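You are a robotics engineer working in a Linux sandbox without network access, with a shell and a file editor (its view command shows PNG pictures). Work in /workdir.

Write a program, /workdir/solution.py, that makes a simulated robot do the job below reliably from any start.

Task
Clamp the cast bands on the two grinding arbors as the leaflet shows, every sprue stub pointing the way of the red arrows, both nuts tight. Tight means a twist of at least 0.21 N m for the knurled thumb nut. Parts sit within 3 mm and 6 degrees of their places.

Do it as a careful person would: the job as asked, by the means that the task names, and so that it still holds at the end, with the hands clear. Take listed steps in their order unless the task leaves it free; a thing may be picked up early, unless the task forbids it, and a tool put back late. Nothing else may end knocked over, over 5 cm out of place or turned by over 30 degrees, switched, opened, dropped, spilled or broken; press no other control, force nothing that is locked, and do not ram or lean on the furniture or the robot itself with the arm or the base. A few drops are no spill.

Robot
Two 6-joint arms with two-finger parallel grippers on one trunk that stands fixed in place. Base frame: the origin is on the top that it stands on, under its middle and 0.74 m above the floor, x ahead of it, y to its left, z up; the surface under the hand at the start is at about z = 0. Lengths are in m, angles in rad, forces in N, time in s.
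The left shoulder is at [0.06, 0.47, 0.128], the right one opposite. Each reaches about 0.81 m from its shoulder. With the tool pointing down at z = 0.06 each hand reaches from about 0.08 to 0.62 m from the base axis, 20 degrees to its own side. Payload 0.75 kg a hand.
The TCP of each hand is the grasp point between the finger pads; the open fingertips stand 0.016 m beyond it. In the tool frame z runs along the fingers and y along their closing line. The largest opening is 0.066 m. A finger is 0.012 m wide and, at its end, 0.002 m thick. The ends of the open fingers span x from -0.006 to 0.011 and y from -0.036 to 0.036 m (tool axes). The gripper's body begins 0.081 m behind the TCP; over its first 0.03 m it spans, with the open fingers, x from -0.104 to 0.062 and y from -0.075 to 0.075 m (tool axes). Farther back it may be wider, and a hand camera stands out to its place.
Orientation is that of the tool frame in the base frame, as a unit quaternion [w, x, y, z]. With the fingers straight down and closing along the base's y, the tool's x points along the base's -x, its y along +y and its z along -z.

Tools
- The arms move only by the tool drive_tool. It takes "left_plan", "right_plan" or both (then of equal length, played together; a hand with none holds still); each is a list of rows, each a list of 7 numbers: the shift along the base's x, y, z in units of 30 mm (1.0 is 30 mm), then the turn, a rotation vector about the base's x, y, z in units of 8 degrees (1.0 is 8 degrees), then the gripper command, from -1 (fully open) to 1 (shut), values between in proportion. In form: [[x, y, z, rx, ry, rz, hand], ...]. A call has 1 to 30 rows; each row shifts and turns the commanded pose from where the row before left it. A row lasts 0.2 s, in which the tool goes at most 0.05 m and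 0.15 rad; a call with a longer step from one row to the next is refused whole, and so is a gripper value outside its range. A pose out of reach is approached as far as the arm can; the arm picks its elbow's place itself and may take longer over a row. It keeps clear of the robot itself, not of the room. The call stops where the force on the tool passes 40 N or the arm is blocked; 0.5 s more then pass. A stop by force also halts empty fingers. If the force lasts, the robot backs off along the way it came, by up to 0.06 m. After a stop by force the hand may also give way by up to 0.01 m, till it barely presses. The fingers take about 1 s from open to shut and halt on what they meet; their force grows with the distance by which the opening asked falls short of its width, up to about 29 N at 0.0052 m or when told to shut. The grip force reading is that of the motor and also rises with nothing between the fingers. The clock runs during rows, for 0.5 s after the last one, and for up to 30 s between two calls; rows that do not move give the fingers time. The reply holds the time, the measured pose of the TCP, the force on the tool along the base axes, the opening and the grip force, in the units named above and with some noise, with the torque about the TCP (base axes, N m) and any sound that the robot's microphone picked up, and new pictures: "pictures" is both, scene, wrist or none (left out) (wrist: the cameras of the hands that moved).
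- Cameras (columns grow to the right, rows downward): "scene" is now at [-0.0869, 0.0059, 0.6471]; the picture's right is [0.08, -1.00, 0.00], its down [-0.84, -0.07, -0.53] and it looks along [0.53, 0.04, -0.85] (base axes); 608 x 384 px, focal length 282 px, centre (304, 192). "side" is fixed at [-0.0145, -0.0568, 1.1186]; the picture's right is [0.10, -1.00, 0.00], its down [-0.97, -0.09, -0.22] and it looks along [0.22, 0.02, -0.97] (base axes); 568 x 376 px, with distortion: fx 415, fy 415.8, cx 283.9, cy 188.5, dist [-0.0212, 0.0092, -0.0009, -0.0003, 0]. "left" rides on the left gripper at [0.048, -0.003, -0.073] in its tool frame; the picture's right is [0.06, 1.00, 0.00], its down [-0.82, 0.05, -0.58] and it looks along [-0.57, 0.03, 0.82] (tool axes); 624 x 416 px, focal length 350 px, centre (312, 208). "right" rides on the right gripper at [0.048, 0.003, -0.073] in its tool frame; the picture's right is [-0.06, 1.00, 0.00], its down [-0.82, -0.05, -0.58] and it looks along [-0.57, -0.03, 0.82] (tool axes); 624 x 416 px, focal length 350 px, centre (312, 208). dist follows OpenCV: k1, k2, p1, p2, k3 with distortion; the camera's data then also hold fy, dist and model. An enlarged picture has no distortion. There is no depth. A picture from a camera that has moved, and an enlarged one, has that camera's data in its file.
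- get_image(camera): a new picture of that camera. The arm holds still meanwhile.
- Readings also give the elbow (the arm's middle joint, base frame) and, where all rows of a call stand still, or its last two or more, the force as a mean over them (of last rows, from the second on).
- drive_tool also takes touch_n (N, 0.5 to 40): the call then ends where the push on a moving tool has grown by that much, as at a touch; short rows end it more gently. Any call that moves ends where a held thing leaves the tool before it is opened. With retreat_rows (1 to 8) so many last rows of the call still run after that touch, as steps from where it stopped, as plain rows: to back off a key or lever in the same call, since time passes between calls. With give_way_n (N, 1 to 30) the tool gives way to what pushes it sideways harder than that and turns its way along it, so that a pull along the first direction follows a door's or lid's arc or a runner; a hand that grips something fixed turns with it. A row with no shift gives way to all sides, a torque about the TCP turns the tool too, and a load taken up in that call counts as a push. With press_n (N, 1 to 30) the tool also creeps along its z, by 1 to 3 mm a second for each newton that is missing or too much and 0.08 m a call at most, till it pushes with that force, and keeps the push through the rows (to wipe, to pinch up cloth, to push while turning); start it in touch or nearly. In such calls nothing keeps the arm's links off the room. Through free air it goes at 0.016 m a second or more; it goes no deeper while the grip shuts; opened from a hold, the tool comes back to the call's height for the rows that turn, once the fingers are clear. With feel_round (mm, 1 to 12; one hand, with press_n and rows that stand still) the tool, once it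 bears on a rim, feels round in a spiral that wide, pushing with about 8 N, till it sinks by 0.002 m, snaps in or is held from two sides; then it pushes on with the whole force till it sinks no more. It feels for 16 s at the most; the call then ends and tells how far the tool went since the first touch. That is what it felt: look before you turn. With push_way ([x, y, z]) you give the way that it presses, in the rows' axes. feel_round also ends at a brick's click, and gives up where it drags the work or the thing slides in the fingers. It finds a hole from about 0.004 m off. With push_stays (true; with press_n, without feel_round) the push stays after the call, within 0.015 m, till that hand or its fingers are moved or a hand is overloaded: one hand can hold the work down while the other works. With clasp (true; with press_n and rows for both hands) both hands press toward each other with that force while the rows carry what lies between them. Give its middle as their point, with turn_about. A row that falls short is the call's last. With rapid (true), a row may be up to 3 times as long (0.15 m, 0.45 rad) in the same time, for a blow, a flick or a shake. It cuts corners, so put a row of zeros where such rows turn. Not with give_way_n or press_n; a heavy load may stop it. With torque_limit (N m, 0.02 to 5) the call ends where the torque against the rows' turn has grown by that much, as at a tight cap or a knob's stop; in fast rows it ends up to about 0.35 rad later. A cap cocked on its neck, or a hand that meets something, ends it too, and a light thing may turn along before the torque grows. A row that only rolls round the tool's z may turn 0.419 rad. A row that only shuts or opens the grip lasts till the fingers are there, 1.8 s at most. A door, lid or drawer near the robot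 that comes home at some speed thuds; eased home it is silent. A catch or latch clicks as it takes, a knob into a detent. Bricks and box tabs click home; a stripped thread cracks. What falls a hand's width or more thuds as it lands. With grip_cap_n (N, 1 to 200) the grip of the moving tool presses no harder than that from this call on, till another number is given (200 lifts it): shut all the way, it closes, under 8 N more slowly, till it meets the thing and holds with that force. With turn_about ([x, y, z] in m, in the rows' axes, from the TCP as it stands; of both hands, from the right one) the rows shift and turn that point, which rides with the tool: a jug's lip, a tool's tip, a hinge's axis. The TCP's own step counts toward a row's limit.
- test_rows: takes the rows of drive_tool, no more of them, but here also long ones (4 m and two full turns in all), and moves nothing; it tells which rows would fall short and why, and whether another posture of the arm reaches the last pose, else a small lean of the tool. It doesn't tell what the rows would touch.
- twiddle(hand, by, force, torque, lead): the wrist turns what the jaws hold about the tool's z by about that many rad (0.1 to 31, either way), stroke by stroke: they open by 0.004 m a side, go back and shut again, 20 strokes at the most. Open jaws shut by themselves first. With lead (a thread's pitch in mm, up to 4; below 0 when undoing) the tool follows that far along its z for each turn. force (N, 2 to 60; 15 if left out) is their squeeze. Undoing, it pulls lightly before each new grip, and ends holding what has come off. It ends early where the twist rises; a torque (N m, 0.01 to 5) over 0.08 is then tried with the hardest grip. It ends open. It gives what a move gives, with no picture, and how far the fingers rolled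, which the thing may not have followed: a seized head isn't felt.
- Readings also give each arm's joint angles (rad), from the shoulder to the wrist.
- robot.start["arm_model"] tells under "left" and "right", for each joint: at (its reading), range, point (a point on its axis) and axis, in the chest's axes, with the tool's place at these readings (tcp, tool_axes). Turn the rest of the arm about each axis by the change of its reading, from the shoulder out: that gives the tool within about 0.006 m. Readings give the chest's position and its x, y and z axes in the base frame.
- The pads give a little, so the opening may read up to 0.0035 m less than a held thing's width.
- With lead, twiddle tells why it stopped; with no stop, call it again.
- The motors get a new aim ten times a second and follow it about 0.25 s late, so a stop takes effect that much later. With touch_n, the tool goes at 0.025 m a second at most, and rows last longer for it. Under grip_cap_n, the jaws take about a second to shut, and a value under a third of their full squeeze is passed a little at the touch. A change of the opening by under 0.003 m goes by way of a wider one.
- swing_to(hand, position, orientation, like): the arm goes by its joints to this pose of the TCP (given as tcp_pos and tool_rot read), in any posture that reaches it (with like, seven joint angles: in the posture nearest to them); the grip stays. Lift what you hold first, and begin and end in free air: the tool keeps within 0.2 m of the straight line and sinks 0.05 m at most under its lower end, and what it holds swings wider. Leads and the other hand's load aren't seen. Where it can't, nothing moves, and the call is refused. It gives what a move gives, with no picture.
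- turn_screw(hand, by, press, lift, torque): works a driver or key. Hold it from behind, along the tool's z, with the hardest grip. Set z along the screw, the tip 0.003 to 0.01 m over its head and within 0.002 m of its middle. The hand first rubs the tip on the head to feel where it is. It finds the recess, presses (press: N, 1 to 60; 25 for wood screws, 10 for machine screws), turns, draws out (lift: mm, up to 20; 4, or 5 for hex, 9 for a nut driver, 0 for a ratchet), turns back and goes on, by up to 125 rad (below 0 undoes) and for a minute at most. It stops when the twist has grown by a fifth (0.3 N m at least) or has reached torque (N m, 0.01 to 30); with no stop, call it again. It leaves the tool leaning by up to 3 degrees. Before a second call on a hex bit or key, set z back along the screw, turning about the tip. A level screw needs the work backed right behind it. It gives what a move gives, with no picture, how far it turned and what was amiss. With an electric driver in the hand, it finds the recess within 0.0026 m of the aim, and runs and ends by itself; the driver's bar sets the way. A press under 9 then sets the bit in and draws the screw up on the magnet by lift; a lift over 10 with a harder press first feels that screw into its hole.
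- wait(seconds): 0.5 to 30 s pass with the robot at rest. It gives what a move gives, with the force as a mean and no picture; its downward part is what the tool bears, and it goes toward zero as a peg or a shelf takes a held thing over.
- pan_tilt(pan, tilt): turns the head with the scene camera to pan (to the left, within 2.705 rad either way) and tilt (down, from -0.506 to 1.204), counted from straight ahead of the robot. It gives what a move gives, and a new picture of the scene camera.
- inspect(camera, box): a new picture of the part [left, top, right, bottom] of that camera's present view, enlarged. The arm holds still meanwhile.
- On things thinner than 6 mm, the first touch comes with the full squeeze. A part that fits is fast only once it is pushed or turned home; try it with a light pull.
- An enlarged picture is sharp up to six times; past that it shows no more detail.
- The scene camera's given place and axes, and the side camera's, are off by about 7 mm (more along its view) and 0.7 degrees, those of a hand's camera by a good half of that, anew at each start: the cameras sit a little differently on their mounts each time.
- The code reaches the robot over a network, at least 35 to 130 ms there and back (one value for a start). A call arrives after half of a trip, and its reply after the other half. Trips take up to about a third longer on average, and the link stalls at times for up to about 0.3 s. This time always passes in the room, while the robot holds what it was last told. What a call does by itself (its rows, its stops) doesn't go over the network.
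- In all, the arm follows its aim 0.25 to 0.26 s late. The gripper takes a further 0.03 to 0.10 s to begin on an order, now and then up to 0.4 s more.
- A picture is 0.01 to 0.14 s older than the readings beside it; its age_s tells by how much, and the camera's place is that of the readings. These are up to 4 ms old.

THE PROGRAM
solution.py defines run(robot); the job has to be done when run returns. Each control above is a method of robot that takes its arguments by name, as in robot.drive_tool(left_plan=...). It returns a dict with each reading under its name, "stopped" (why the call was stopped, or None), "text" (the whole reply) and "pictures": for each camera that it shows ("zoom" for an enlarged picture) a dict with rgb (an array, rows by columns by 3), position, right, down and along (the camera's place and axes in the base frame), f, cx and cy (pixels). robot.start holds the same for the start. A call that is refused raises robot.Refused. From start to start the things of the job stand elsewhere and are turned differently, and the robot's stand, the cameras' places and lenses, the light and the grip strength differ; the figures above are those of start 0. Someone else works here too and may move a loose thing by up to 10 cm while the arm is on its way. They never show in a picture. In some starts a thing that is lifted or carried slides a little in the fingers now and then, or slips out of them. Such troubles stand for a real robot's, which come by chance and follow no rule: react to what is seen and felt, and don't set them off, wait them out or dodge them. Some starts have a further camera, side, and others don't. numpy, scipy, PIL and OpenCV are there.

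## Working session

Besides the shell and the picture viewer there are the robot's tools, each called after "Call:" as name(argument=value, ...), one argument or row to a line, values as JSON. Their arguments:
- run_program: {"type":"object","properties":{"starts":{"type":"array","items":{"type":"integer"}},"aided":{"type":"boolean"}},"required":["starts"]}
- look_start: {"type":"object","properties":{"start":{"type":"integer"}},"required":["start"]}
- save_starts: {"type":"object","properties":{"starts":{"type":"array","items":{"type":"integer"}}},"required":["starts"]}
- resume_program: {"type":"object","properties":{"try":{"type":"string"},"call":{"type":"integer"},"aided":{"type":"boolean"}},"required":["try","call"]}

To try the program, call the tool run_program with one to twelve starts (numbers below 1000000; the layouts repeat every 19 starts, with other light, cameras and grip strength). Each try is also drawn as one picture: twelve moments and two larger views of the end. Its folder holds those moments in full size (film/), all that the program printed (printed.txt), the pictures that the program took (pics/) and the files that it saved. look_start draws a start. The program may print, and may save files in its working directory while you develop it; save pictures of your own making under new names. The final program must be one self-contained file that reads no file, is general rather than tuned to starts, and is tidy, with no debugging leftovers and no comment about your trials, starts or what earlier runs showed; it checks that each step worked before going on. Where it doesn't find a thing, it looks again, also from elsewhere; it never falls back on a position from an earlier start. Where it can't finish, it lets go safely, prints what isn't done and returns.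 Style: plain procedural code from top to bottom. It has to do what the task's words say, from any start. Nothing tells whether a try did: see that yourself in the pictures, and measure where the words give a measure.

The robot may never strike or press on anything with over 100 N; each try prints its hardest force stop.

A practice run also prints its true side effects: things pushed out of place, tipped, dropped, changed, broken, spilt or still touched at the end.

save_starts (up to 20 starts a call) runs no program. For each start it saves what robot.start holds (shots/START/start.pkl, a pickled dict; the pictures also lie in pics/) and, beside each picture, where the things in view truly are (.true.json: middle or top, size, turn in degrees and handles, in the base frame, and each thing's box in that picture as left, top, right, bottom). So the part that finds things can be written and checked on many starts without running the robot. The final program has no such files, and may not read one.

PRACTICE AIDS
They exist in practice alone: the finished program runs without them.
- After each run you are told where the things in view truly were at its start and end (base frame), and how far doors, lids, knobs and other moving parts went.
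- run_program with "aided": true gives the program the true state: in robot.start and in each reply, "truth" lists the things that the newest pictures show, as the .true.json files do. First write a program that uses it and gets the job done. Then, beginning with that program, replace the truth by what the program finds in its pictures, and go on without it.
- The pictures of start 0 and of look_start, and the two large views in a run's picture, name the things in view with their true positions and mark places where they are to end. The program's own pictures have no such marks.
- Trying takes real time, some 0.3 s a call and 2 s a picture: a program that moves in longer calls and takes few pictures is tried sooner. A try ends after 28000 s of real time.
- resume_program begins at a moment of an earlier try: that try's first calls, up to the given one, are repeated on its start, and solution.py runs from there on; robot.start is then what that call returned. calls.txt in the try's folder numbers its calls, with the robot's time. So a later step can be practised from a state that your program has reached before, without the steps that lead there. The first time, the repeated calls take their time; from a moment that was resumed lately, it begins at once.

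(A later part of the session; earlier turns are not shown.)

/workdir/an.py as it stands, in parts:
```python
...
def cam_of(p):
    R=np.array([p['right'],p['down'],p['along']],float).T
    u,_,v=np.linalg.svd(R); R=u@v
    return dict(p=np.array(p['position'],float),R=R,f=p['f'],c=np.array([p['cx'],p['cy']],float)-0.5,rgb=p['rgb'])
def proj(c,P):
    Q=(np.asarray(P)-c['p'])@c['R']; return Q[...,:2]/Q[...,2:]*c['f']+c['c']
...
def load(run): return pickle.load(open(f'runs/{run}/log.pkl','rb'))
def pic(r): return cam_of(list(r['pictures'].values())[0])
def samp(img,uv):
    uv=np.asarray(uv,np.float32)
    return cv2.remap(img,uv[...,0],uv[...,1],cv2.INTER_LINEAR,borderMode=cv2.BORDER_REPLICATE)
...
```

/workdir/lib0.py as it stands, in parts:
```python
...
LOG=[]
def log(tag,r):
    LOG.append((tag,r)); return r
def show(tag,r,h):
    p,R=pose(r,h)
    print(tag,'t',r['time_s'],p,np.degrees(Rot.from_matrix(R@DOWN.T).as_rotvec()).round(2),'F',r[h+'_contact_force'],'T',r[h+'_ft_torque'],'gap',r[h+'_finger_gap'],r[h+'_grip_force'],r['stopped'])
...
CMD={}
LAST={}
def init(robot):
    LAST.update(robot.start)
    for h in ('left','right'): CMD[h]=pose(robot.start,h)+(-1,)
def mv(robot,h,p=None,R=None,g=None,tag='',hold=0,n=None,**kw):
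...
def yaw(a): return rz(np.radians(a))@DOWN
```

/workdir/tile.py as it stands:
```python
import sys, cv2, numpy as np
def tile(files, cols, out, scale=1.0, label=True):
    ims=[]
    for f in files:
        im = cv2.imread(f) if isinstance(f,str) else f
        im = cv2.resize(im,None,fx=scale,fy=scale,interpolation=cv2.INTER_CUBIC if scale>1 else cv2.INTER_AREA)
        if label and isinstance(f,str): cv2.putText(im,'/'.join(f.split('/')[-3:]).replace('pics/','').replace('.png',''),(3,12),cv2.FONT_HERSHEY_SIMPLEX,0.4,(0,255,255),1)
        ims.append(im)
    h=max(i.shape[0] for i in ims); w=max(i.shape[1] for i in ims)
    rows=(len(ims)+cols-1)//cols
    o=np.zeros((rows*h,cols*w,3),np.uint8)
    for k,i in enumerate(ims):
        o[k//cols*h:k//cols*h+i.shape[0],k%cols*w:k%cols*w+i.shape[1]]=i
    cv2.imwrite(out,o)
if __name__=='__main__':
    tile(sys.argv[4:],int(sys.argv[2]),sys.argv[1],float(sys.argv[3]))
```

View /workdir/v/a.png

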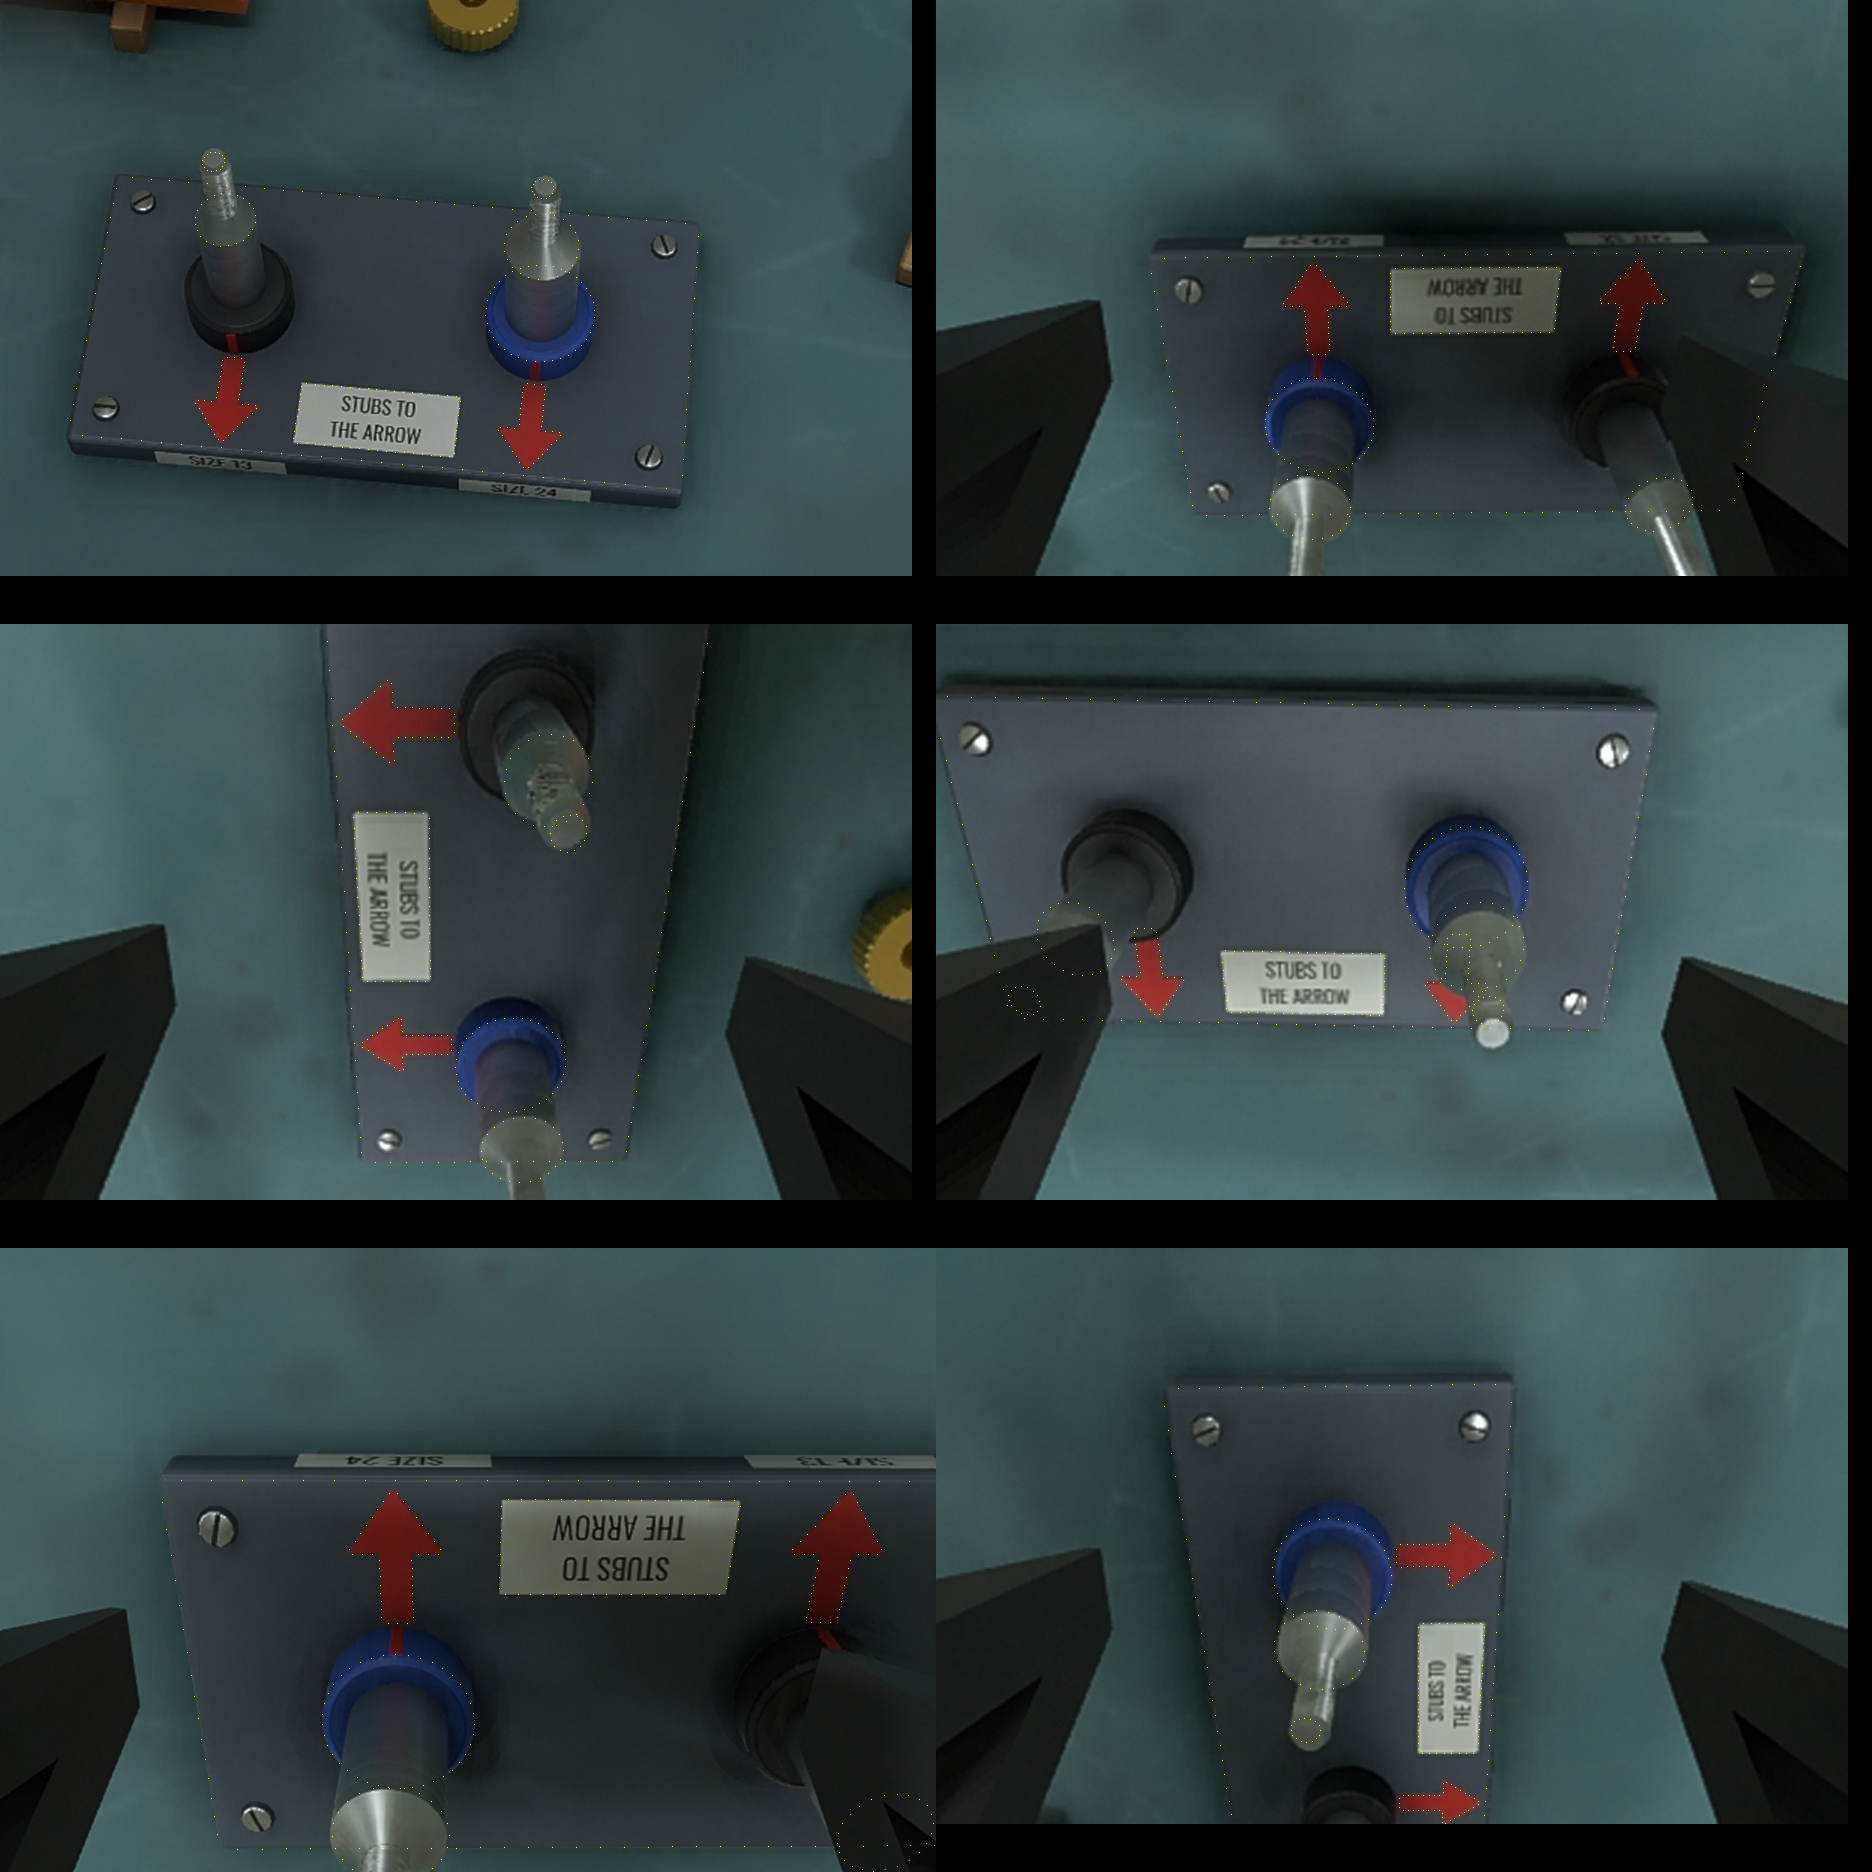

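```bash
cd /workdir; cat >> an.py <<'EOF'
J=[0,1,3,4,5,6]
def rv(v): return cv2.Rodrigues(np.asarray(v,float))[0]
def lg(R): return Rot.from_matrix(R).as_rotvec()
def orth(R):
    u,_,v=np.linalg.svd(R); return u@v
def pose(r,h):
    q=r[h+'_tool_rot']
    return np.array(r[h+'_tcp_pos'],float), Rot.from_quat([q[1],q[2],q[3],q[0]]).as_matrix()
def armof(st,h):
    m=st['arm_model'][h]; ch=np.array(st['chest position']); A=np.array(m['axis'])[J]
    return dict(at=np.array(m['at'])[J],pt=np.array(m['point'])[J]+ch,ax=A/np.linalg.norm(A,axis=1)[:,None],p=np.array(m['tcp'])+ch,R=orth(np.array(m['tool_axes']).T))
def fk(a,q,jac=False):
    R=np.eye(3);t=np.zeros(3);W=[];Pt=[]
    for i in range(6):
        W.append(R@a['ax'][i]);Pt.append(R@a['pt'][i]+t)
        Q=rv(a['ax'][i]*(q[i]-a['at'][i]))
        t=t+R@(a['pt'][i]-Q@a['pt'][i]);R=R@Q
    p=R@a['p']+t
    if jac:
        W=np.array(W);Pt=np.array(Pt)
        return p,R@a['R'],np.vstack([np.cross(W,p-Pt).T,W.T]),Pt
    return p,R@a['R']
def ik(a,p,R,q):
    q=np.array(q,float)
    for _ in range(30):
        p1,R1,Jc,_p=fk(a,q,True); e=np.r_[p-p1,lg(R@R1.T)]
        q+=np.linalg.solve(Jc.T@Jc+1e-8*np.eye(6),Jc.T@e)
        if np.abs(e).max()<1e-7:break
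    return q
def qof(r,h): return np.array(r[h+'_joint angles'])[J]
EOF
cat > t3.py <<'EOF'
from an import *
L=load('004_start0'); st=L[0][1]; h='left'; a=armof(st,h)
D=[];T=[]
for t,r in L:
    if 'cmd' not in r: continue
    q=qof(r,h); p,R=pose(r,h); p1,R1,Jc,_=fk(a,q,True)
    qc=ik(a,r['cmd'][0],r['cmd'][1],q)
    tau=Jc.T@np.r_[r[h+'_contact_force'],r[h+'_ft_torque']]
    print(((p-p1)*1000).round(1),np.degrees(lg(R@R1.T)).round(1),((qc-q)*1000).round(1),tau.round(2))
    D.append(qc-q);T.append(tau)
D=np.array(D);T=np.array(T)
for i in range(6):
    k=np.polyfit(D[:,i],T[:,i],1); print(i,k,np.std(T[:,i]-np.polyval(k,D[:,i])))
g,C,C0=pickle.load(open('ba.pkl','rb'))
for t,r in L[18:22]:
    c=pic(r);p,R=pose(r,h); print((c['p']-p)@R,(R.T@c['R']).T.round(4).tolist())
EOF
python3 t3.py
```

```text
[ 0.3 -0.3  0.5] [-0.1  0.  -0.1] [ -2.2  15.9   4.8   7.6 -16.7   0.7] [-0.1  -0.09 -1.79 -0.16 -0.92 -0.09]
[-0.2  0.   0.1] [-0.1 -0.  -0.1] [ -5.2  35.1   7.    9.7 -27.2  -5.5] [ 0.1  -0.75 -1.64  0.24 -0.25  0.05]
[-0.1  0.3 -0. ] [-0.  0. -0.] [ -5.2  33.1   2.   16.7 -20.2 -19.5] [-0.03 -0.75 -1.45 -0.07 -0.08 -0.05]
[-0.2  0.4 -0.1] [ 0.  0. -0.] [ -5.2  31.1   2.   16.7 -22.2 -17.5] [-0.12 -0.46 -0.71  0.09 -0.2   0.12]
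[ 0.1 -0.   0.2] [-0.1 -0.1 -0. ] [ -5.2  31.1  -0.   12.7 -22.2 -17.5] [ 0.14 -0.46 -0.96  0.09 -0.    0.01]
[-0.4  0.1  0.1] [ 0.  0. -0.] [ -5.2  29.1  -0.   16.7 -18.2 -17.5] [-0.15 -0.36 -0.46 -0.26 -0.05 -0.07]
[-0.1  0.1  0. ] [ 0.  -0.1 -0. ] [ -7.2  29.1  -0.   17.7 -22.2 -20.5] [-0.23 -0.14  0.03 -0.32 -0.01 -0.11]
[ 0.  -0.3 -0. ] [-0.1  0.  -0.1] [ -6.6   4.1 -13.1  16.6  -4.1  -7.7] [-0.14  0.98  1.57 -0.28 -0.03 -0.09]
[-0.1 -0.1  0.3] [0. 0. 0.] [ -9.8   9.5 -18.2  14.6   1.6  -8.8] [0.23 0.94 3.48 0.14 1.79 0.07]
[0.4 0.4 0. ] [-0.  -0.1 -0. ] [-10.6   8.8   2.5  14.6  -4.4 -12.8] [ 0.38 -1.5  -1.44  0.19 -0.14  0.08]
[ 0.5 -0.1  0. ] [-0.1 -0.  -0. ] [ -6.8   6.7 -20.6  14.7   3.7  -0.8] [-0.16  0.92  3.55 -0.11  1.97 -0.09]
[-0.   0.7  0.5] [0.1 0.1 0.1] [ -5.7   6.3 -18.9  16.7  -4.8  -0.7] [-0.55  1.11  4.03 -0.24  2.54 -0.08]
[0.2 0.4 0.9] [-0.1 -0.  -0. ] [-5.7 -5.4 -4.3 16.7 -6.6 -2.7] [-0.14  1.42  4.31  0.02  2.57 -0.01]
[ 0.3 -0.1  0.1] [-0.1 -0.   0.1] [ -9.2 -14.6   6.1  12.5  -8.5 -15.8] [-0.15 -0.5  -3.77 -0.06 -2.38  0.12]
[-0.1  0.3  0.6] [ 0.1 -0.1  0. ] [-6.  -9.2 -3.8  0.2  5.2 -7.2] [ 0.34 -0.1  -3.39  0.32 -2.28  0.11]
[-0.1 -0.1  0.2] [-0.1  0.   0.1] [ -0.2  -1.8 -13.7  -9.3   1.7  -2.9] [-0.09  0.83  0.62  0.12 -0.1   0.11]
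[0.1 0.1 0.2] [-0.1  0.  -0. ] [  7.9  -1.   -6.4 -19.7 -18.8   8.9] [0.18 0.88 2.91 0.15 1.81 0.1 ]
[ 0.4  0.2 -0.4] [ 0.1 -0.  -0. ] [ 12.2 -11.9  10.9 -16.7 -35.8  -1.3] [-0.64  1.21  4.   -0.3   2.57  0.07]
[0.6 0.5 0.3] [0.  0.  0.1] [  9.8 -17.4   7.  -16.3  -1.4  14.1] [-0.28 -0.2  -3.36 -0.08 -2.45 -0.06]
[-0.2  0.5  0.1] [ 0.1 -0.  -0. ] [ -5.7   4.3 -13.9  19.7 -11.8  -2.7] [-0.26  0.85  3.68 -0.09  2.44 -0.09]
[ 0.1  0.4 -0.4] [ 0.1 -0.1 -0.1] [-11.3  -4.5  -2.9  17.6 -18.5   1.2] [ 0.14  1.36  4.29  0.01  2.86 -0.1 ]
[-0.1 -0.2  0.5] [-0.1 -0.1 -0.1] [ -5.1 -22.7  24.7  10.2 -44.3   9.7] [-0.03  2.2   4.74 -0.09  3.26 -0.07]
[ 0.1 -0.1  0.2] [-0.   0.  -0.1] [ -1.1 -21.9   8.3  16.7  -9.8 -14.1] [-0.1   0.13 -3.71 -0.08 -2.8   0.08]
[-0.1  0.4  0.3] [ 0.1  0.1 -0. ] [-1.9  0.9 12.8  5.4 -5.6 -2.8] [ 0.11 -0.37 -2.85  0.12 -1.68  0.08]
0 [-16.6538  -0.1282] 0.21804476374638962
1 [-25.3857   0.4386] 0.7553657855890438
2 [-104.256     0.3668] 2.701036590340994
3 [-2.4304 -0.0055] 0.1734369994725208
4 [-50.5686  -0.3036] 1.721452489976459
5 [-1.6598 -0.0067] 0.08289365198496107
[ 0.0482 -0.0023 -0.0728] [[0.0595, 0.9982, 0.0017], [-0.8174, 0.0497, -0.574], [-0.573, 0.0327, 0.8189]]
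[ 0.0483 -0.0026 -0.0728] [[0.0608, 0.9981, 0.0004], [-0.8181, 0.0501, -0.5729], [-0.5719, 0.0345, 0.8196]]
[ 0.0482 -0.0028 -0.073 ] [[0.0595, 0.9982, 0.0012], [-0.818, 0.0495, -0.573], [-0.5721, 0.0331, 0.8195]]
[ 0.0485 -0.0026 -0.0726] [[0.0597, 0.9982, 0.0031], [-0.8163, 0.0506, -0.5754], [-0.5745, 0.0318, 0.8179]]
```

```bash
cd /workdir; sed -n '/^J=/,$p' an.py >> lib0.py; cat >> lib0.py <<'EOF'
def swing(robot,h,p,R,tag='swing',**kw):
    x,y,z,w=Rot.from_matrix(R).as_quat()
    r=robot.swing_to(hand=h,position=list(map(float,p)),orientation=[w,x,y,z],**kw)
    CMD[h]=(np.array(p,float),R,CMD[h][2]); LAST.update(r); r['cmd']=CMD[h]; r['hand']=h
    log(tag,r); show(tag,r,h)
    extra=[l for l in r['text'].split('\n') if not l.startswith(('left','right','chest','head','time'))]
    if extra: print(extra)
    return r
EOF
cat lib0.py > solution.py; cat >> solution.py <<'EOF'
def run(robot):
    init(robot); log('start',robot.start)
    for h,s in (('left',1),('right',-1)):
        a=armof(robot.start,h)
        r=swing(robot,h,[0.22,0.08*s,0.16],yaw(0))
        q0=ik(a,*CMD[h][:2],qof(r,h))
        for i in range(6):
            amp=[0.012,0.02,0.02,0.03,0.03,0.03][i]
            for k in (2,1,0,-0.5,-1,-2,-1,0,0.5,1,1.1,1.2,0):
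                q=q0.copy(); q[i]+=amp*k
                mv(robot,h,*fk(a,q),tag=f'j{i}',n=2)
        mv(robot,h,[0.3,0.35*s,0.25])
    pickle.dump(LOG,open('log.pkl','wb'))
EOF
```

```text
(no output)
```

Call:
run_program(
  starts=[0],
)

```text
start 0: the program ran to its end; ended at 172 s after 160 calls; force stops 0; side effects: none; picture: runs/005_start0/film.png
truly, at the start (base frame, m): cast rose gold band middle [0.169, 0.377, 0.024], turned -57.0 degrees; blue spacer middle [0.161, 0.324, 0.024], turned 150.0 degrees; cast rose gold band middle [0.154, 0.271, 0.024], turned 97.0 degrees; small clamp collar middle [0.227, 0.371, 0.028], turned -32.0 degrees; cast yellow gold band middle [0.222, 0.317, 0.024], turned 21.0 degrees; black spacer middle [0.213, 0.262, 0.024], turned 174.0 degrees; cast yellow gold band middle [0.267, -0.106, 0.024], turned 64.0 degrees; black spacer middle [0.25, -0.16, 0.024], turned 11.0 degrees; cast yellow gold band middle [0.233, -0.214, 0.024], turned -142.0 degrees; blue spacer middle [0.323, -0.124, 0.024], turned -65.0 degrees; cast rose gold band middle [0.307, -0.179, 0.024], turned -118.0 degrees; large clamp collar middle [0.292, -0.23, 0.028], turned 89.0 degrees; orange bridge bar middle [0.327, 0.179, 0.018], turned -91.0 degrees; knurled thumb nut middle [0.326, 0.052, 0.008], turned -29.0 degrees; knurled thumb nut middle [0.133, -0.158, 0.008], turned -95.0 degrees; left ring board middle [0.19, 0.32, 0.012], turned -97.0 degrees
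truly, at the end (base frame, m): cast rose gold band middle [0.169, 0.377, 0.024], turned -57.0 degrees; blue spacer middle [0.161, 0.324, 0.024], turned 150.0 degrees; cast rose gold band middle [0.154, 0.271, 0.024], turned 97.0 degrees; small clamp collar middle [0.227, 0.371, 0.028], turned -32.0 degrees; cast yellow gold band middle [0.222, 0.317, 0.024], turned 21.0 degrees; black spacer middle [0.213, 0.262, 0.024], turned 174.0 degrees; cast yellow gold band middle [0.267, -0.106, 0.024], turned 64.0 degrees; black spacer middle [0.25, -0.16, 0.024], turned 11.0 degrees; cast yellow gold band middle [0.233, -0.214, 0.024], turned -142.0 degrees; blue spacer middle [0.323, -0.124, 0.024], turned -65.0 degrees; cast rose gold band middle [0.307, -0.179, 0.024], turned -118.0 degrees; large clamp collar middle [0.292, -0.23, 0.028], turned 89.0 degrees; orange bridge bar middle [0.327, 0.179, 0.018], turned -91.0 degrees; knurled thumb nut middle [0.326, 0.052, 0.008], turned -29.0 degrees; knurled thumb nut middle [0.133, -0.158, 0.008], turned -95.0 degrees; left ring board middle [0.19, 0.32, 0.012], turned -97.0 degrees
 gap 0.0658 0.1 None
j4 t 149.2 [ 0.2214 -0.0758  0.1498] [ 0.23 -0.11  0.  ] F [0.7, 2.9, -1.2] T [0.04, -0.12, -0.03] gap 0.0658 0.0 None
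j4 t 150.2 [ 0.2187 -0.0809  0.1499] [-1.15  0.69  0.  ] F [0.7, 1.3, -2.0] T [0.04, 0.0, -0.04] gap 0.0658 0.1 None
j4 t 151.3 [ 0.2182 -0.0835  0.15  ] [-2.06  0.92  0.  ] F [1.5, 3.1, -0.2] T [0.12, 0.05, -0.01] gap 0.0658 0.0 None
j4 t 152.4 [ 0.217  -0.0864  0.1503] [-2.86  1.15  0.  ] F [3.2, 6.0, 1.2] T [0.15, 0.02, 0.01] gap 0.0658 0.1 None
j4 t 153.4 [ 0.2171 -0.087   0.1502] [-2.86  1.15  0.  ] F [1.2, 4.0, 0.2] T [0.06, -0.07, -0.03] gap 0.0658 0.1 None
j4 t 154.5 [ 0.2165 -0.0881  0.1503] [-3.21  1.26  0.  ] F [-0.3, 0.4, -1.2] T [0.09, -0.06, 0.02] gap 0.0658 0.1 None
j4 t 155.5 [ 0.2193 -0.0822  0.1504] [-1.6   0.57  0.  ] F [0.9, 1.7, -0.9] T [-0.07, 0.06, 0.04] gap 0.0658 0.1 None
j5 t 156.7 [ 0.2193 -0.0813  0.1503] [-1.26  0.57 -3.09] F [1.3, 2.6, -1.2] T [0.1, 0.01, 0.11] gap 0.0658 0.1 None
j5 t 157.9 [ 0.2189 -0.0811  0.1494] [-1.15  0.57 -1.95] F [3.2, 7.0, 0.6] T [-0.11, -0.06, -0.12] gap 0.0658 0.1 None
j5 t 158.9 [ 0.2192 -0.0813  0.1494] [-1.26  0.46 -0.46] F [1.9, 4.9, 0.2] T [-0.03, 0.12, -0.1] gap 0.0658 0.0 None
j5 t 159.9 [ 0.2189 -0.0823  0.1496] [-1.49  0.57  0.34] F [0.8, 1.8, -1.0] T [-0.05, 0.07, -0.11] gap 0.0658 0.1 None
j5 t 161.0 [ 0.2189 -0.0815  0.1497] [-1.26  0.57  1.37] F [1.5, 3.9, 0.2] T [-0.12, -0.07, -0.04] gap 0.0658 0.1 None
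j5 t 162.0 [ 0.2182 -0.0827  0.1497] [-1.6   0.8   2.86] F [-2.2, -5.3, -2.5] T [0.03, 0.04, -0.14] gap 0.0658 0.1 None
j5 t 163.1 [ 0.2192 -0.0816  0.1499] [-1.26  0.46  2.06] F [0.8, 1.4, 0.3] T [0.1, -0.03, 0.1] gap 0.0658 0.0 None
j5 t 164.3 [ 0.2192 -0.0817  0.15  ] [-1.26  0.46  0.46] F [-0.1, 2.8, -0.6] T [-0.1, -0.07, 0.12] gap 0.0658 0.0 None
j5 t 165.3 [ 0.2184 -0.0823  0.1503] [-1.49  0.69 -0.8 ] F [0.1, -0.9, -0.9] T [-0.04, 0.09, 0.08] gap 0.0658 0.0 None
j5 t 166.3 [ 0.2183 -0.0818  0.1504] [-1.37  0.69 -1.03] F [0.9, 1.7, -0.1] T [-0.08, -0.06, 0.12] gap 0.0658 0.0 None
j5 t 167.3 [ 0.2192 -0.0808  0.1501] [-1.15  0.46 -1.72] F [2.4, 5.0, 1.5] T [-0.05, 0.13, 0.08] gap 0.0658 0.0 None
j5 t 168.4 [ 0.2191 -0.0809  0.1501] [-1.15  0.46 -1.72] F [1.4, 2.6, 0.0] T [0.14, 0.02, 0.08] gap 0.0658 0.1 None
j5 t 169.4 [ 0.2184 -0.0822  0.1504] [-1.49  0.69 -0.46] F [-0.5, -2.2, -2.5] T [0.07, -0.03, -0.09] gap 0.0658 0.1 None
 t 172.1 [ 0.2969 -0.3492  0.2401] [-0.92  1.6  -0.11] F [-0.8, -0.1, -5.3] T [0.13, -0.04, -0.1] gap 0.0658 0.0 None
```

```bash
cd /workdir; cat > t3.py <<'EOF'
from an import *
L=load('005_start0'); st=L[0][1]
for h in ('left','right'):
  a=armof(st,h); D=[];T=[]
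  for t,r in L:
    if 'cmd' not in r or r['hand']!=h: continue
    q=qof(r,h); p,R=pose(r,h); p1,R1,Jc,_=fk(a,q,True)
    qc=ik(a,r['cmd'][0],r['cmd'][1],q)
    if t=='swing': q0=qc
    w=np.r_[r[h+'_contact_force'],r[h+'_ft_torque']]
    if h=='left' or t=='swing':print(t,r['time_s'],((qc-q0)*1000).round(0).astype(int),((qc-q)*1000).round(0).astype(int),w)
    D.append(qc-q);T.append(w)
  D=np.array(D)[:-1];T=np.array(T)[:-1]
  A=np.c_[D,np.ones(len(D))]; K=np.linalg.lstsq(A,T,rcond=None)[0]; print(K.round(1)); print((T-A@K).std(0))
  print((D.max(0)-D.min(0))*500,(D.max(0)+D.min(0))*500)
EOF
python3 t3.py
```

```text
swing 1.8 [0 0 0 0 0 0] [  3  -4 -21  -2  -1   9] [-3.3  10.6  -2.5   0.11  0.07 -0.07]
j0 2.9 [24  0  0  0  0  0] [  6  -6 -19  -2   1   2] [-3.    8.6  -1.3   0.12  0.03 -0.1 ]
j0 3.9 [12  0  0  0  0  0] [ -6 -11 -12  -1  -4   2] [-4.8  10.7  -2.9  -0.08  0.01 -0.06]
j0 4.9 [0 0 0 0 0 0] [ -6 -11 -10   1  -2   2] [-2.5   6.4  -2.8  -0.2   0.01 -0.06]
j0 5.9 [-6  0  0  0  0  0] [ -5 -11 -10   1  -2   2] [-2.4   4.4  -2.3   0.11  0.06  0.03]
j0 7.1 [-12   0   0   0   0   0] [ -6 -11  -8   1  -4   2] [-2.4   5.   -0.9   0.15  0.07 -0.05]
j0 8.1 [-24   0   0   0   0   0] [ -5 -11  -8   1   3   2] [ 0.8  -2.1   0.9   0.15  0.05 -0.06]
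j0 9.2 [-12   0   0   0   0   0] [  3 -11  -8   1   3  -2] [ 1.6  -0.1   0.   -0.12  0.   -0.08]
j0 10.2 [0 0 0 0 0 0] [  5 -11  -8  -2  -2  -3] [-2.1   6.8  -2.2  -0.09 -0.15 -0.02]
j0 11.2 [6 0 0 0 0 0] [  5 -11  -8  -1  -2  -3] [-0.2   0.3   1.1   0.11  0.05  0.02]
j0 12.3 [12  0  0  0  0  0] [  4 -11  -8  -1  -1  -2] [-3.    8.   -2.   -0.12  0.    0.11]
j0 13.3 [13  0  0  0  0  0] [  4 -11  -8  -1  -2  -2] [-3.    8.5  -2.   -0.17 -0.01  0.09]
j0 14.3 [14  0  0  0  0  0] [  3 -11  -8  -1  -2  -2] [-3.2   8.4  -1.6  -0.17  0.    0.04]
j0 15.4 [0 0 0 0 0 0] [ -8 -15  -7   1  -4  -2] [-3.6   5.6  -1.2   0.14  0.03 -0.03]
j1 16.4 [ 0 40  0  0  0  0] [-6 -6 -7  1  1 -2] [-1.9   4.5   0.4  -0.07  0.06  0.06]
j1 17.5 [ 0 20  0  0  0  0] [ -4 -28  -7   1   1   0] [ 2.7  -8.9   0.9   0.13  0.03  0.11]
j1 18.5 [0 0 0 0 0 0] [ -2 -31  -7   1  -1   0] [ 3.   -7.2  -0.8   0.13  0.05  0.04]
j1 19.5 [  0 -10   0   0   0   0] [ -2 -32  -7  -2  -4   2] [ 1.6  -4.9  -2.3   0.03 -0.07  0.09]
j1 20.5 [  0 -20   0   0   0   0] [ -2 -31  -7  -1  -2   2] [ 1.3  -5.1  -3.2  -0.14 -0.02  0.03]
j1 21.6 [  0 -40   0   0   0   0] [ -2 -32  -7  -1  -6   2] [ 2.   -3.9  -3.   -0.16 -0.09  0.02]
j1 22.6 [  0 -20   0   0   0   0] [ -2 -12  -7  -1   1   2] [ 2.4  -4.1   2.7   0.14  0.08  0.  ]
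j1 23.6 [0 0 0 0 0 0] [ -2   1 -12  -2   8   2] [ 1.   -1.3   3.5   0.12  0.08  0.06]
j1 24.6 [ 0 10  0  0  0  0] [ -2  -5 -12  -1   3   2] [-1.    4.1   0.3  -0.16 -0.05  0.02]
j1 25.7 [ 0 20  0  0  0  0] [ -2  -9 -12  -1  -1   2] [-3.6   7.5  -1.2  -0.12 -0.08  0.06]
j1 26.7 [ 0 22  0  0  0  0] [ -2  -7 -12  -1  -2   2] [-1.1   1.9   1.2   0.19  0.02  0.08]
j1 27.8 [ 0 24  0  0  0  0] [ -2  -5 -12  -1   1   2] [-0.5   0.3   2.5   0.12  0.02  0.05]
j1 28.8 [0 0 0 0 0 0] [ -2 -29 -12  -2   1   2] [ 0.9  -3.1  -3.6  -0.12 -0.11  0.06]
j2 29.8 [ 0  0 40  0  0  0] [ -2 -24   0  -1   1   2] [ 3.3  -7.4   0.7  -0.12 -0.1   0.07]
j2 30.8 [ 0  0 20  0  0  0] [ -1 -24 -20  -1   5   2] [-0.2   1.2  -2.8   0.09  0.11  0.04]
j2 31.9 [0 0 0 0 0 0] [ -1 -24 -17  -1  -2   2] [-1.3   2.9  -5.6  -0.14 -0.09  0.05]
j2 32.9 [  0   0 -10   0   0   0] [ -1 -24 -22   1   1   2] [ 0.7  -0.6  -4.3   0.11  0.01  0.06]
j2 33.9 [  0   0 -20   0   0   0] [ -1 -24 -20   1   5   2] [ 0.2  -2.8  -2.9   0.11  0.08  0.05]
j2 35.0 [  0   0 -40   0   0   0] [ -1 -24 -21   1   1   2] [-1.6   2.9  -6.2  -0.15 -0.09  0.04]
j2 36.0 [  0   0 -20   0   0   0] [ -1 -22  -8   1   6   2] [  5.7  -12.7    1.7    0.14   0.05  -0.03]
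j2 37.1 [0 0 0 0 0 0] [ -1 -22  -1  -1   1   2] [  4.2  -10.     1.2    0.06  -0.06   0.06]
j2 38.1 [ 0  0 10  0  0  0] [ -1 -22  -4   1   3   2] [ 4.1  -9.5   1.6  -0.1   0.04 -0.03]
j2 39.2 [ 0  0 20  0  0  0] [ -1 -22  -2  -2   1   2] [ 2.5  -6.1   1.1  -0.11 -0.04  0.06]
j2 40.3 [ 0  0 22  0  0  0] [ -1 -22  -2  -1  -1   2] [ 3.3  -8.6   2.2   0.12  0.13  0.01]
j2 41.3 [ 0  0 24  0  0  0] [ -1 -22  -4  -1   1   4] [ 3.5  -9.6   2.5   0.12  0.1  -0.09]
j2 42.3 [0 0 0 0 0 0] [ -1 -22 -19   1  -1   2] [-1.8   4.1  -4.7  -0.1   0.02 -0.01]
j3 43.4 [ 0  0  0 60  0  0] [ -1 -20 -17   9  -1   0] [ 1.8  -0.3  -2.3   0.17  0.   -0.07]
j3 44.4 [ 0  0  0 30  0  0] [ -1 -20 -17  -6   3   0] [ 0.1  -1.7  -3.4   0.1   0.1  -0.03]
j3 45.4 [0 0 0 0 0 0] [ -1 -20 -17  -4   5   0] [ 2.   -4.   -1.6   0.02  0.05 -0.09]
j3 46.4 [  0   0   0 -15   0   0] [ -1 -20 -17  -2   1   0] [ 0.9  -2.6  -1.9   0.07  0.12  0.02]
j3 47.5 [  0   0   0 -30   0   0] [ -1 -20 -17   1   5   0] [ 2.2  -4.5  -2.   -0.13  0.01 -0.06]
j3 48.7 [  0   0   0 -60   0   0] [ -1 -20 -17  -3   3   0] [ 3.   -7.4  -0.7   0.06  0.13 -0.01]
j3 49.8 [  0   0   0 -30   0   0] [ -1 -20 -17   2   5   0] [ 1.1  -2.7  -2.1  -0.06 -0.07  0.03]
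j3 50.8 [0 0 0 0 0 0] [ -1 -18 -15   6  -1  -2] [-1.3   3.1  -4.3  -0.07 -0.06 -0.12]
j3 51.8 [ 0  0  0 15  0  0] [ -1 -18 -15   4  -1  -2] [-0.7   1.5  -2.9  -0.11 -0.09  0.02]
j3 52.8 [ 0  0  0 30  0  0] [ -1 -18 -15   3  -2  -2] [ 0.    2.2  -2.7  -0.11 -0.1   0.03]
j3 53.8 [ 0  0  0 33  0  0] [ -1 -18 -15   6  -1  -2] [-0.2   0.1  -2.5   0.16  0.02 -0.01]
j3 54.9 [ 0  0  0 36  0  0] [ -1 -18 -14  -1  -1  -2] [-0.9   1.9  -1.8   0.04 -0.07  0.06]
j3 55.9 [0 0 0 0 0 0] [ -1 -18 -14  -2   3  -2] [ 1.6  -1.6  -2.1  -0.01  0.03 -0.03]
j4 56.9 [ 0  0  0  0 60  0] [ -1 -18 -14   1   2  -2] [-0.6   1.9  -3.5  -0.15  0.   -0.07]
j4 58.0 [ 0  0  0  0 30  0] [ -1 -18 -14  -1  -9  -2] [-3.2   6.6  -3.4   0.07  0.09 -0.02]
j4 59.0 [0 0 0 0 0 0] [ -1 -18 -14  -1  -8  -2] [-1.2   4.1  -2.2   0.12  0.11 -0.03]
j4 60.0 [  0   0   0   0 -15   0] [ -1 -18 -12  -1  -7  -2] [-3.3   6.1  -3.7   0.11 -0.03  0.06]
j4 61.1 [  0   0   0   0 -30   0] [ -1 -18 -12   1 -12  -2] [-1.1   5.   -2.8   0.11  0.09 -0.03]
j4 62.1 [  0   0   0   0 -60   0] [ -1 -18 -12  -1  -5  -2] [ 0.5  -1.5  -1.    0.15  0.06 -0.02]
j4 63.3 [  0   0   0   0 -30   0] [ -1 -17 -12  -2   9  -2] [ 1.5  -5.3  -0.2  -0.12 -0.08  0.05]
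j4 64.3 [0 0 0 0 0 0] [ -1 -17 -12  -1  10  -2] [ 1.3  -4.7  -0.4  -0.09 -0.11  0.  ]
j4 65.3 [ 0  0  0  0 15  0] [ -1 -17 -12  -1   2  -2] [-0.9   1.9  -1.7  -0.09 -0.1   0.02]
j4 66.4 [ 0  0  0  0 30  0] [ -1 -17 -12  -1   7  -2] [ 0.2  -0.1  -1.6  -0.17  0.   -0.05]
j4 67.4 [ 0  0  0  0 33  0] [ -1 -17 -12   1   4  -2] [ 0.1   1.2  -1.2  -0.12  0.   -0.06]
j4 68.5 [ 0  0  0  0 36  0] [ -1 -17 -10   1   4  -2] [ 0.6  -1.2  -1.9  -0.13  0.05 -0.05]
j4 69.5 [0 0 0 0 0 0] [ -1 -17 -10   1  -1  -2] [ 1.6  -1.4  -0.3   0.1   0.05 -0.07]
j5 70.5 [ 0  0  0  0  0 60] [ -1 -17 -10   1   1   6] [ 0.8  -2.9  -0.2   0.06  0.   -0.1 ]
j5 71.5 [ 0  0  0  0  0 30] [ -1 -17 -10   1   1  -8] [-0.8   1.5  -2.7  -0.01 -0.01  0.11]
j5 72.7 [0 0 0 0 0 0] [ -1 -17 -10   1   1 -10] [ 0.8  -2.8  -0.1   0.07  0.05  0.13]
j5 73.7 [  0   0   0   0   0 -15] [ -1 -17 -10   1   1  -8] [ 0.7  -2.3   0.6   0.11  0.08  0.11]
j5 74.7 [  0   0   0   0   0 -30] [ -1 -17 -10   1   1 -11] [ 1.6  -3.6  -0.8   0.12  0.02  0.12]
j5 75.8 [  0   0   0   0   0 -60] [ -1 -17 -10   1   1  -7] [ 0.5  -3.3   0.9   0.07  0.04  0.09]
j5 76.8 [  0   0   0   0   0 -30] [ -1 -17 -10   1   1   7] [ 2.   -2.2   0.3   0.11  0.02 -0.12]
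j5 77.8 [0 0 0 0 0 0] [ -1 -17 -10   1   1   5] [ 1.6  -3.2  -0.6   0.1   0.01 -0.12]
j5 78.8 [ 0  0  0  0  0 15] [ -1 -17 -10   1   1   6] [ 1.1  -1.8  -0.4   0.12 -0.02 -0.1 ]
j5 79.9 [ 0  0  0  0  0 30] [ -1 -15 -10   1   3   9] [ 1.   -2.7  -0.1  -0.04  0.02 -0.1 ]
j5 81.0 [ 0  0  0  0  0 33] [ -1 -15 -10   1   3  12] [ 1.4  -2.2  -0.7   0.    0.   -0.11]
j5 82.0 [ 0  0  0  0  0 36] [ -1 -15 -10   1   5   3] [ 1.3  -1.4   0.2   0.08  0.04 -0.1 ]
j5 83.0 [0 0 0 0 0 0] [ -1 -15 -10   1   5  -7] [ 1.7  -4.3   1.9   0.05  0.08  0.15]
 85.6 [-718 -523  307    0  217 -718] [ -8 -14 -16   0   9 -11] [ 3.4  -2.5  -0.8  -0.05 -0.17  0.12]
[[  81.8   69.8  -12.    -6.    -4.7   -2.2]
 [-173.1  458.8  100.8    1.8    1.7   -1.4]
 [ 179.9 -433.2  280.5   -1.6   -1.3    1.3]
 [ 104.9  -55.1  -12.7    3.    -4.    -7.7]
 [ 298.8 -723.9  198.4   -4.8   -0.9   -0.1]
 [  55.4  -57.2   19.7    1.5   -0.7  -10. ]
 [  -0.9    3.3    3.6    0.     0.    -0. ]]
[1.2357 2.6693 1.1732 0.1118 0.0629 0.0551]
[ 7.  16.5 11.   7.5 11.  11.5] [ -0.9717 -15.9632 -10.6631   1.1824  -1.1231   0.4884]
swing 87.8 [0 0 0 0 0 0] [  1  -5 -19  -1   0   7] [ -2.5  -10.3   -2.3   -0.1    0.     0.12]
[[ 108.2  -43.8   -2.3    2.3   -4.3    7.8]
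 [-149.5 -397.3  131.9   -2.5    1.3    0.7]
 [ 204.8  515.3  311.8    1.5   -0.6   -0.4]
 [  44.   -58.     7.2   -4.6   -7.6    4.6]
 [ 323.9  768.8  288.1   -2.1    1.2    1.4]
 [ -17.3    3.    24.5   -0.9   -3.     6.9]
 [  -0.1   -0.7    4.5   -0.     0.    -0. ]]
[0.8574 1.9886 0.9274 0.0808 0.0643 0.0552]
[ 5.  17.  10.5  7.5  6.  13. ] [  1.054  -16.1427 -13.0389   1.2543   0.574    0.2014]
```

Call:
save_starts(
  starts=[19,20,21,22,23,24,25,26,27,28,29,30,31,32,33,34,35,36,37,38],
)

```text
shots/19: start.pkl, pics/000_scene.true.json, pics/000_right.true.json, pics/000_left.true.json, pics/000_side.true.json
shots/20: start.pkl, pics/000_scene.true.json, pics/000_right.true.json, pics/000_left.true.json, pics/000_side.true.json
shots/21: start.pkl, pics/000_scene.true.json, pics/000_right.true.json, pics/000_left.true.json, pics/000_side.true.json
shots/22: start.pkl, pics/000_scene.true.json, pics/000_right.true.json, pics/000_left.true.json, pics/000_side.true.json
shots/23: start.pkl, pics/000_scene.true.json, pics/000_right.true.json, pics/000_left.true.json, pics/000_side.true.json
shots/24: start.pkl, pics/000_scene.true.json, pics/000_right.true.json, pics/000_left.true.json, pics/000_side.true.json
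shots/25: start.pkl, pics/000_scene.true.json, pics/000_right.true.json, pics/000_left.true.json, pics/000_side.true.json
shots/26: start.pkl, pics/000_scene.true.json, pics/000_right.true.json, pics/000_left.true.json, pics/000_side.true.json
shots/27: start.pkl, pics/000_scene.true.json, pics/000_right.true.json, pics/000_left.true.json, pics/000_side.true.json
shots/28: start.pkl, pics/000_scene.true.json, pics/000_right.true.json, pics/000_left.true.json, pics/000_side.true.json
shots/29: start.pkl, pics/000_scene.true.json, pics/000_right.true.json, pics/000_left.true.json, pics/000_side.true.json
shots/30: start.pkl, pics/000_scene.true.json, pics/000_right.true.json, pics/000_left.true.json, pics/000_side.true.json
shots/31: start.pkl, pics/000_scene.true.json, pics/000_right.true.json, pics/000_left.true.json, pics/000_side.true.json
shots/32: start.pkl, pics/000_scene.true.json, pics/000_right.true.json, pics/000_left.true.json, pics/000_side.true.json
shots/33: start.pkl, pics/000_scene.true.json, pics/000_right.true.json, pics/000_left.true.json, pics/000_side.true.json
shots/34: start.pkl, pics/000_scene.true.json, pics/000_right.true.json, pics/000_left.true.json, pics/000_side.true.json
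shots/35: start.pkl, pics/000_scene.true.json, pics/000_right.true.json, pics/000_left.true.json, pics/000_side.true.json
shots/36: start.pkl, pics/000_scene.true.json, pics/000_right.true.json, pics/000_left.true.json, pics/000_side.true.json
shots/37: start.pkl, pics/000_scene.true.json, pics/000_right.true.json, pics/000_left.true.json, pics/000_side.true.json
shots/38: start.pkl, pics/000_scene.true.json, pics/000_right.true.json, pics/000_left.true.json, pics/000_side.true.json
```

```bash
cd /workdir; cat > t4.py <<'EOF'
from an import *
from tile import tile
ims=[]
for s in range(39):
    st=pickle.load(open(f'shots/{s}/start.pkl','rb'))
    c=cam_of(st['pictures']['scene'])
    X,Y=np.meshgrid(np.arange(0.6,-0.12,-0.002),np.arange(0.45,-0.45,-0.002),indexing='ij')
    o=samp(c['rgb'].astype(np.float32),proj(c,np.stack([X,Y,0*X+0.01],-1)))
    teal=(o[...,1]>o[...,0]*1.1)
    m=np.median(o[teal],0)
    out=[m.round(0),(m/m[1]).round(2)]
    for h in ('left','right'):
        q=st['pictures'][h]['rgb'].astype(float); t=q[...,1]>q[...,0]*1.2+3; mm=np.median(q[t],0); out+=[mm,(mm/mm[1]).round(2)]
    if s%3==0: print(s,*out, np.degrees(lg(pose(st,'left')[1]@np.diag([-1,1,-1]))).round(1))
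    if s>=19 and s<31: ims.append(np.clip(o/m*[62,92,92],0,255).astype(np.uint8)[...,::-1].copy())
tile(ims,4,'v/a.png')
EOF
python3 t4.py
```

```text
0 [54. 78. 79.] [0.69 1.   1.01] [54. 79. 77.] [0.68 1.   0.97] [55. 81. 81.] [0.68 1.   1.  ] [ 0.3  1.1 -0.1]
3 [55. 78. 76.] [0.7  1.   0.97] [57. 79. 78.] [0.72 1.   0.99] [47. 69. 71.] [0.68 1.   1.03] [ 0.7  0.9 -0.2]
6 [58. 84. 84.] [0.69 1.   1.01] [52. 79. 78.] [0.66 1.   0.99] [53. 75. 74.] [0.71 1.   0.99] [ 0.8  0.8 -0.2]
9 [71. 95. 89.] [0.75 1.   0.94] [54. 77. 74.] [0.7  1.   0.96] [66. 90. 86.] [0.73 1.   0.96] [ 0.6  1.  -0.1]
12 [50. 72. 70.] [0.7  1.   0.97] [60. 84. 78.] [0.71 1.   0.93] [50. 68. 62.] [0.74 1.   0.91] [ 0.9  0.8 -0.3]
15 [60. 78. 72.] [0.77 1.   0.92] [52. 72. 67.] [0.72 1.   0.93] [62. 80. 72.] [0.78 1.   0.9 ] [ 0.7  0.8 -0.1]
18 [63. 90. 90.] [0.7  1.   0.99] [49. 70. 68.] [0.7  1.   0.97] [56. 79. 78.] [0.71 1.   0.99] [ 0.6  0.9 -0.1]
21 [41. 63. 62.] [0.65 1.   0.99] [51. 74. 72.] [0.69 1.   0.97] [56. 83. 80.] [0.67 1.   0.96] [ 0.6  1.  -0.1]
24 [52. 74. 74.] [0.7  1.   0.99] [50. 76. 77.] [0.66 1.   1.01] [51. 74. 72.] [0.69 1.   0.97] [ 1.   0.8 -0.2]
27 [59. 86. 85.] [0.69 1.   1.  ] [60. 87. 85.] [0.69 1.   0.98] [ 74. 103. 101.] [0.72 1.   0.98] [ 0.9  0.8 -0.2]
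30 [69. 95. 88.] [0.73 1.   0.93] [69. 96. 89.] [0.72 1.   0.93] [67. 92. 88.] [0.73 1.   0.96] [ 0.9  0.8 -0.3]
33 [54. 75. 71.] [0.72 1.   0.95] [44. 67. 67.] [0.66 1.   1.  ] [54. 82. 83.] [0.66 1.   1.01] [ 1.   0.8 -0.5]
36 [57. 81. 79.] [0.7  1.   0.98] [62. 84. 79.] [0.74 1.   0.94] [52. 74. 70.] [0.7  1.   0.95] [ 0.9  0.8 -0.2]
```

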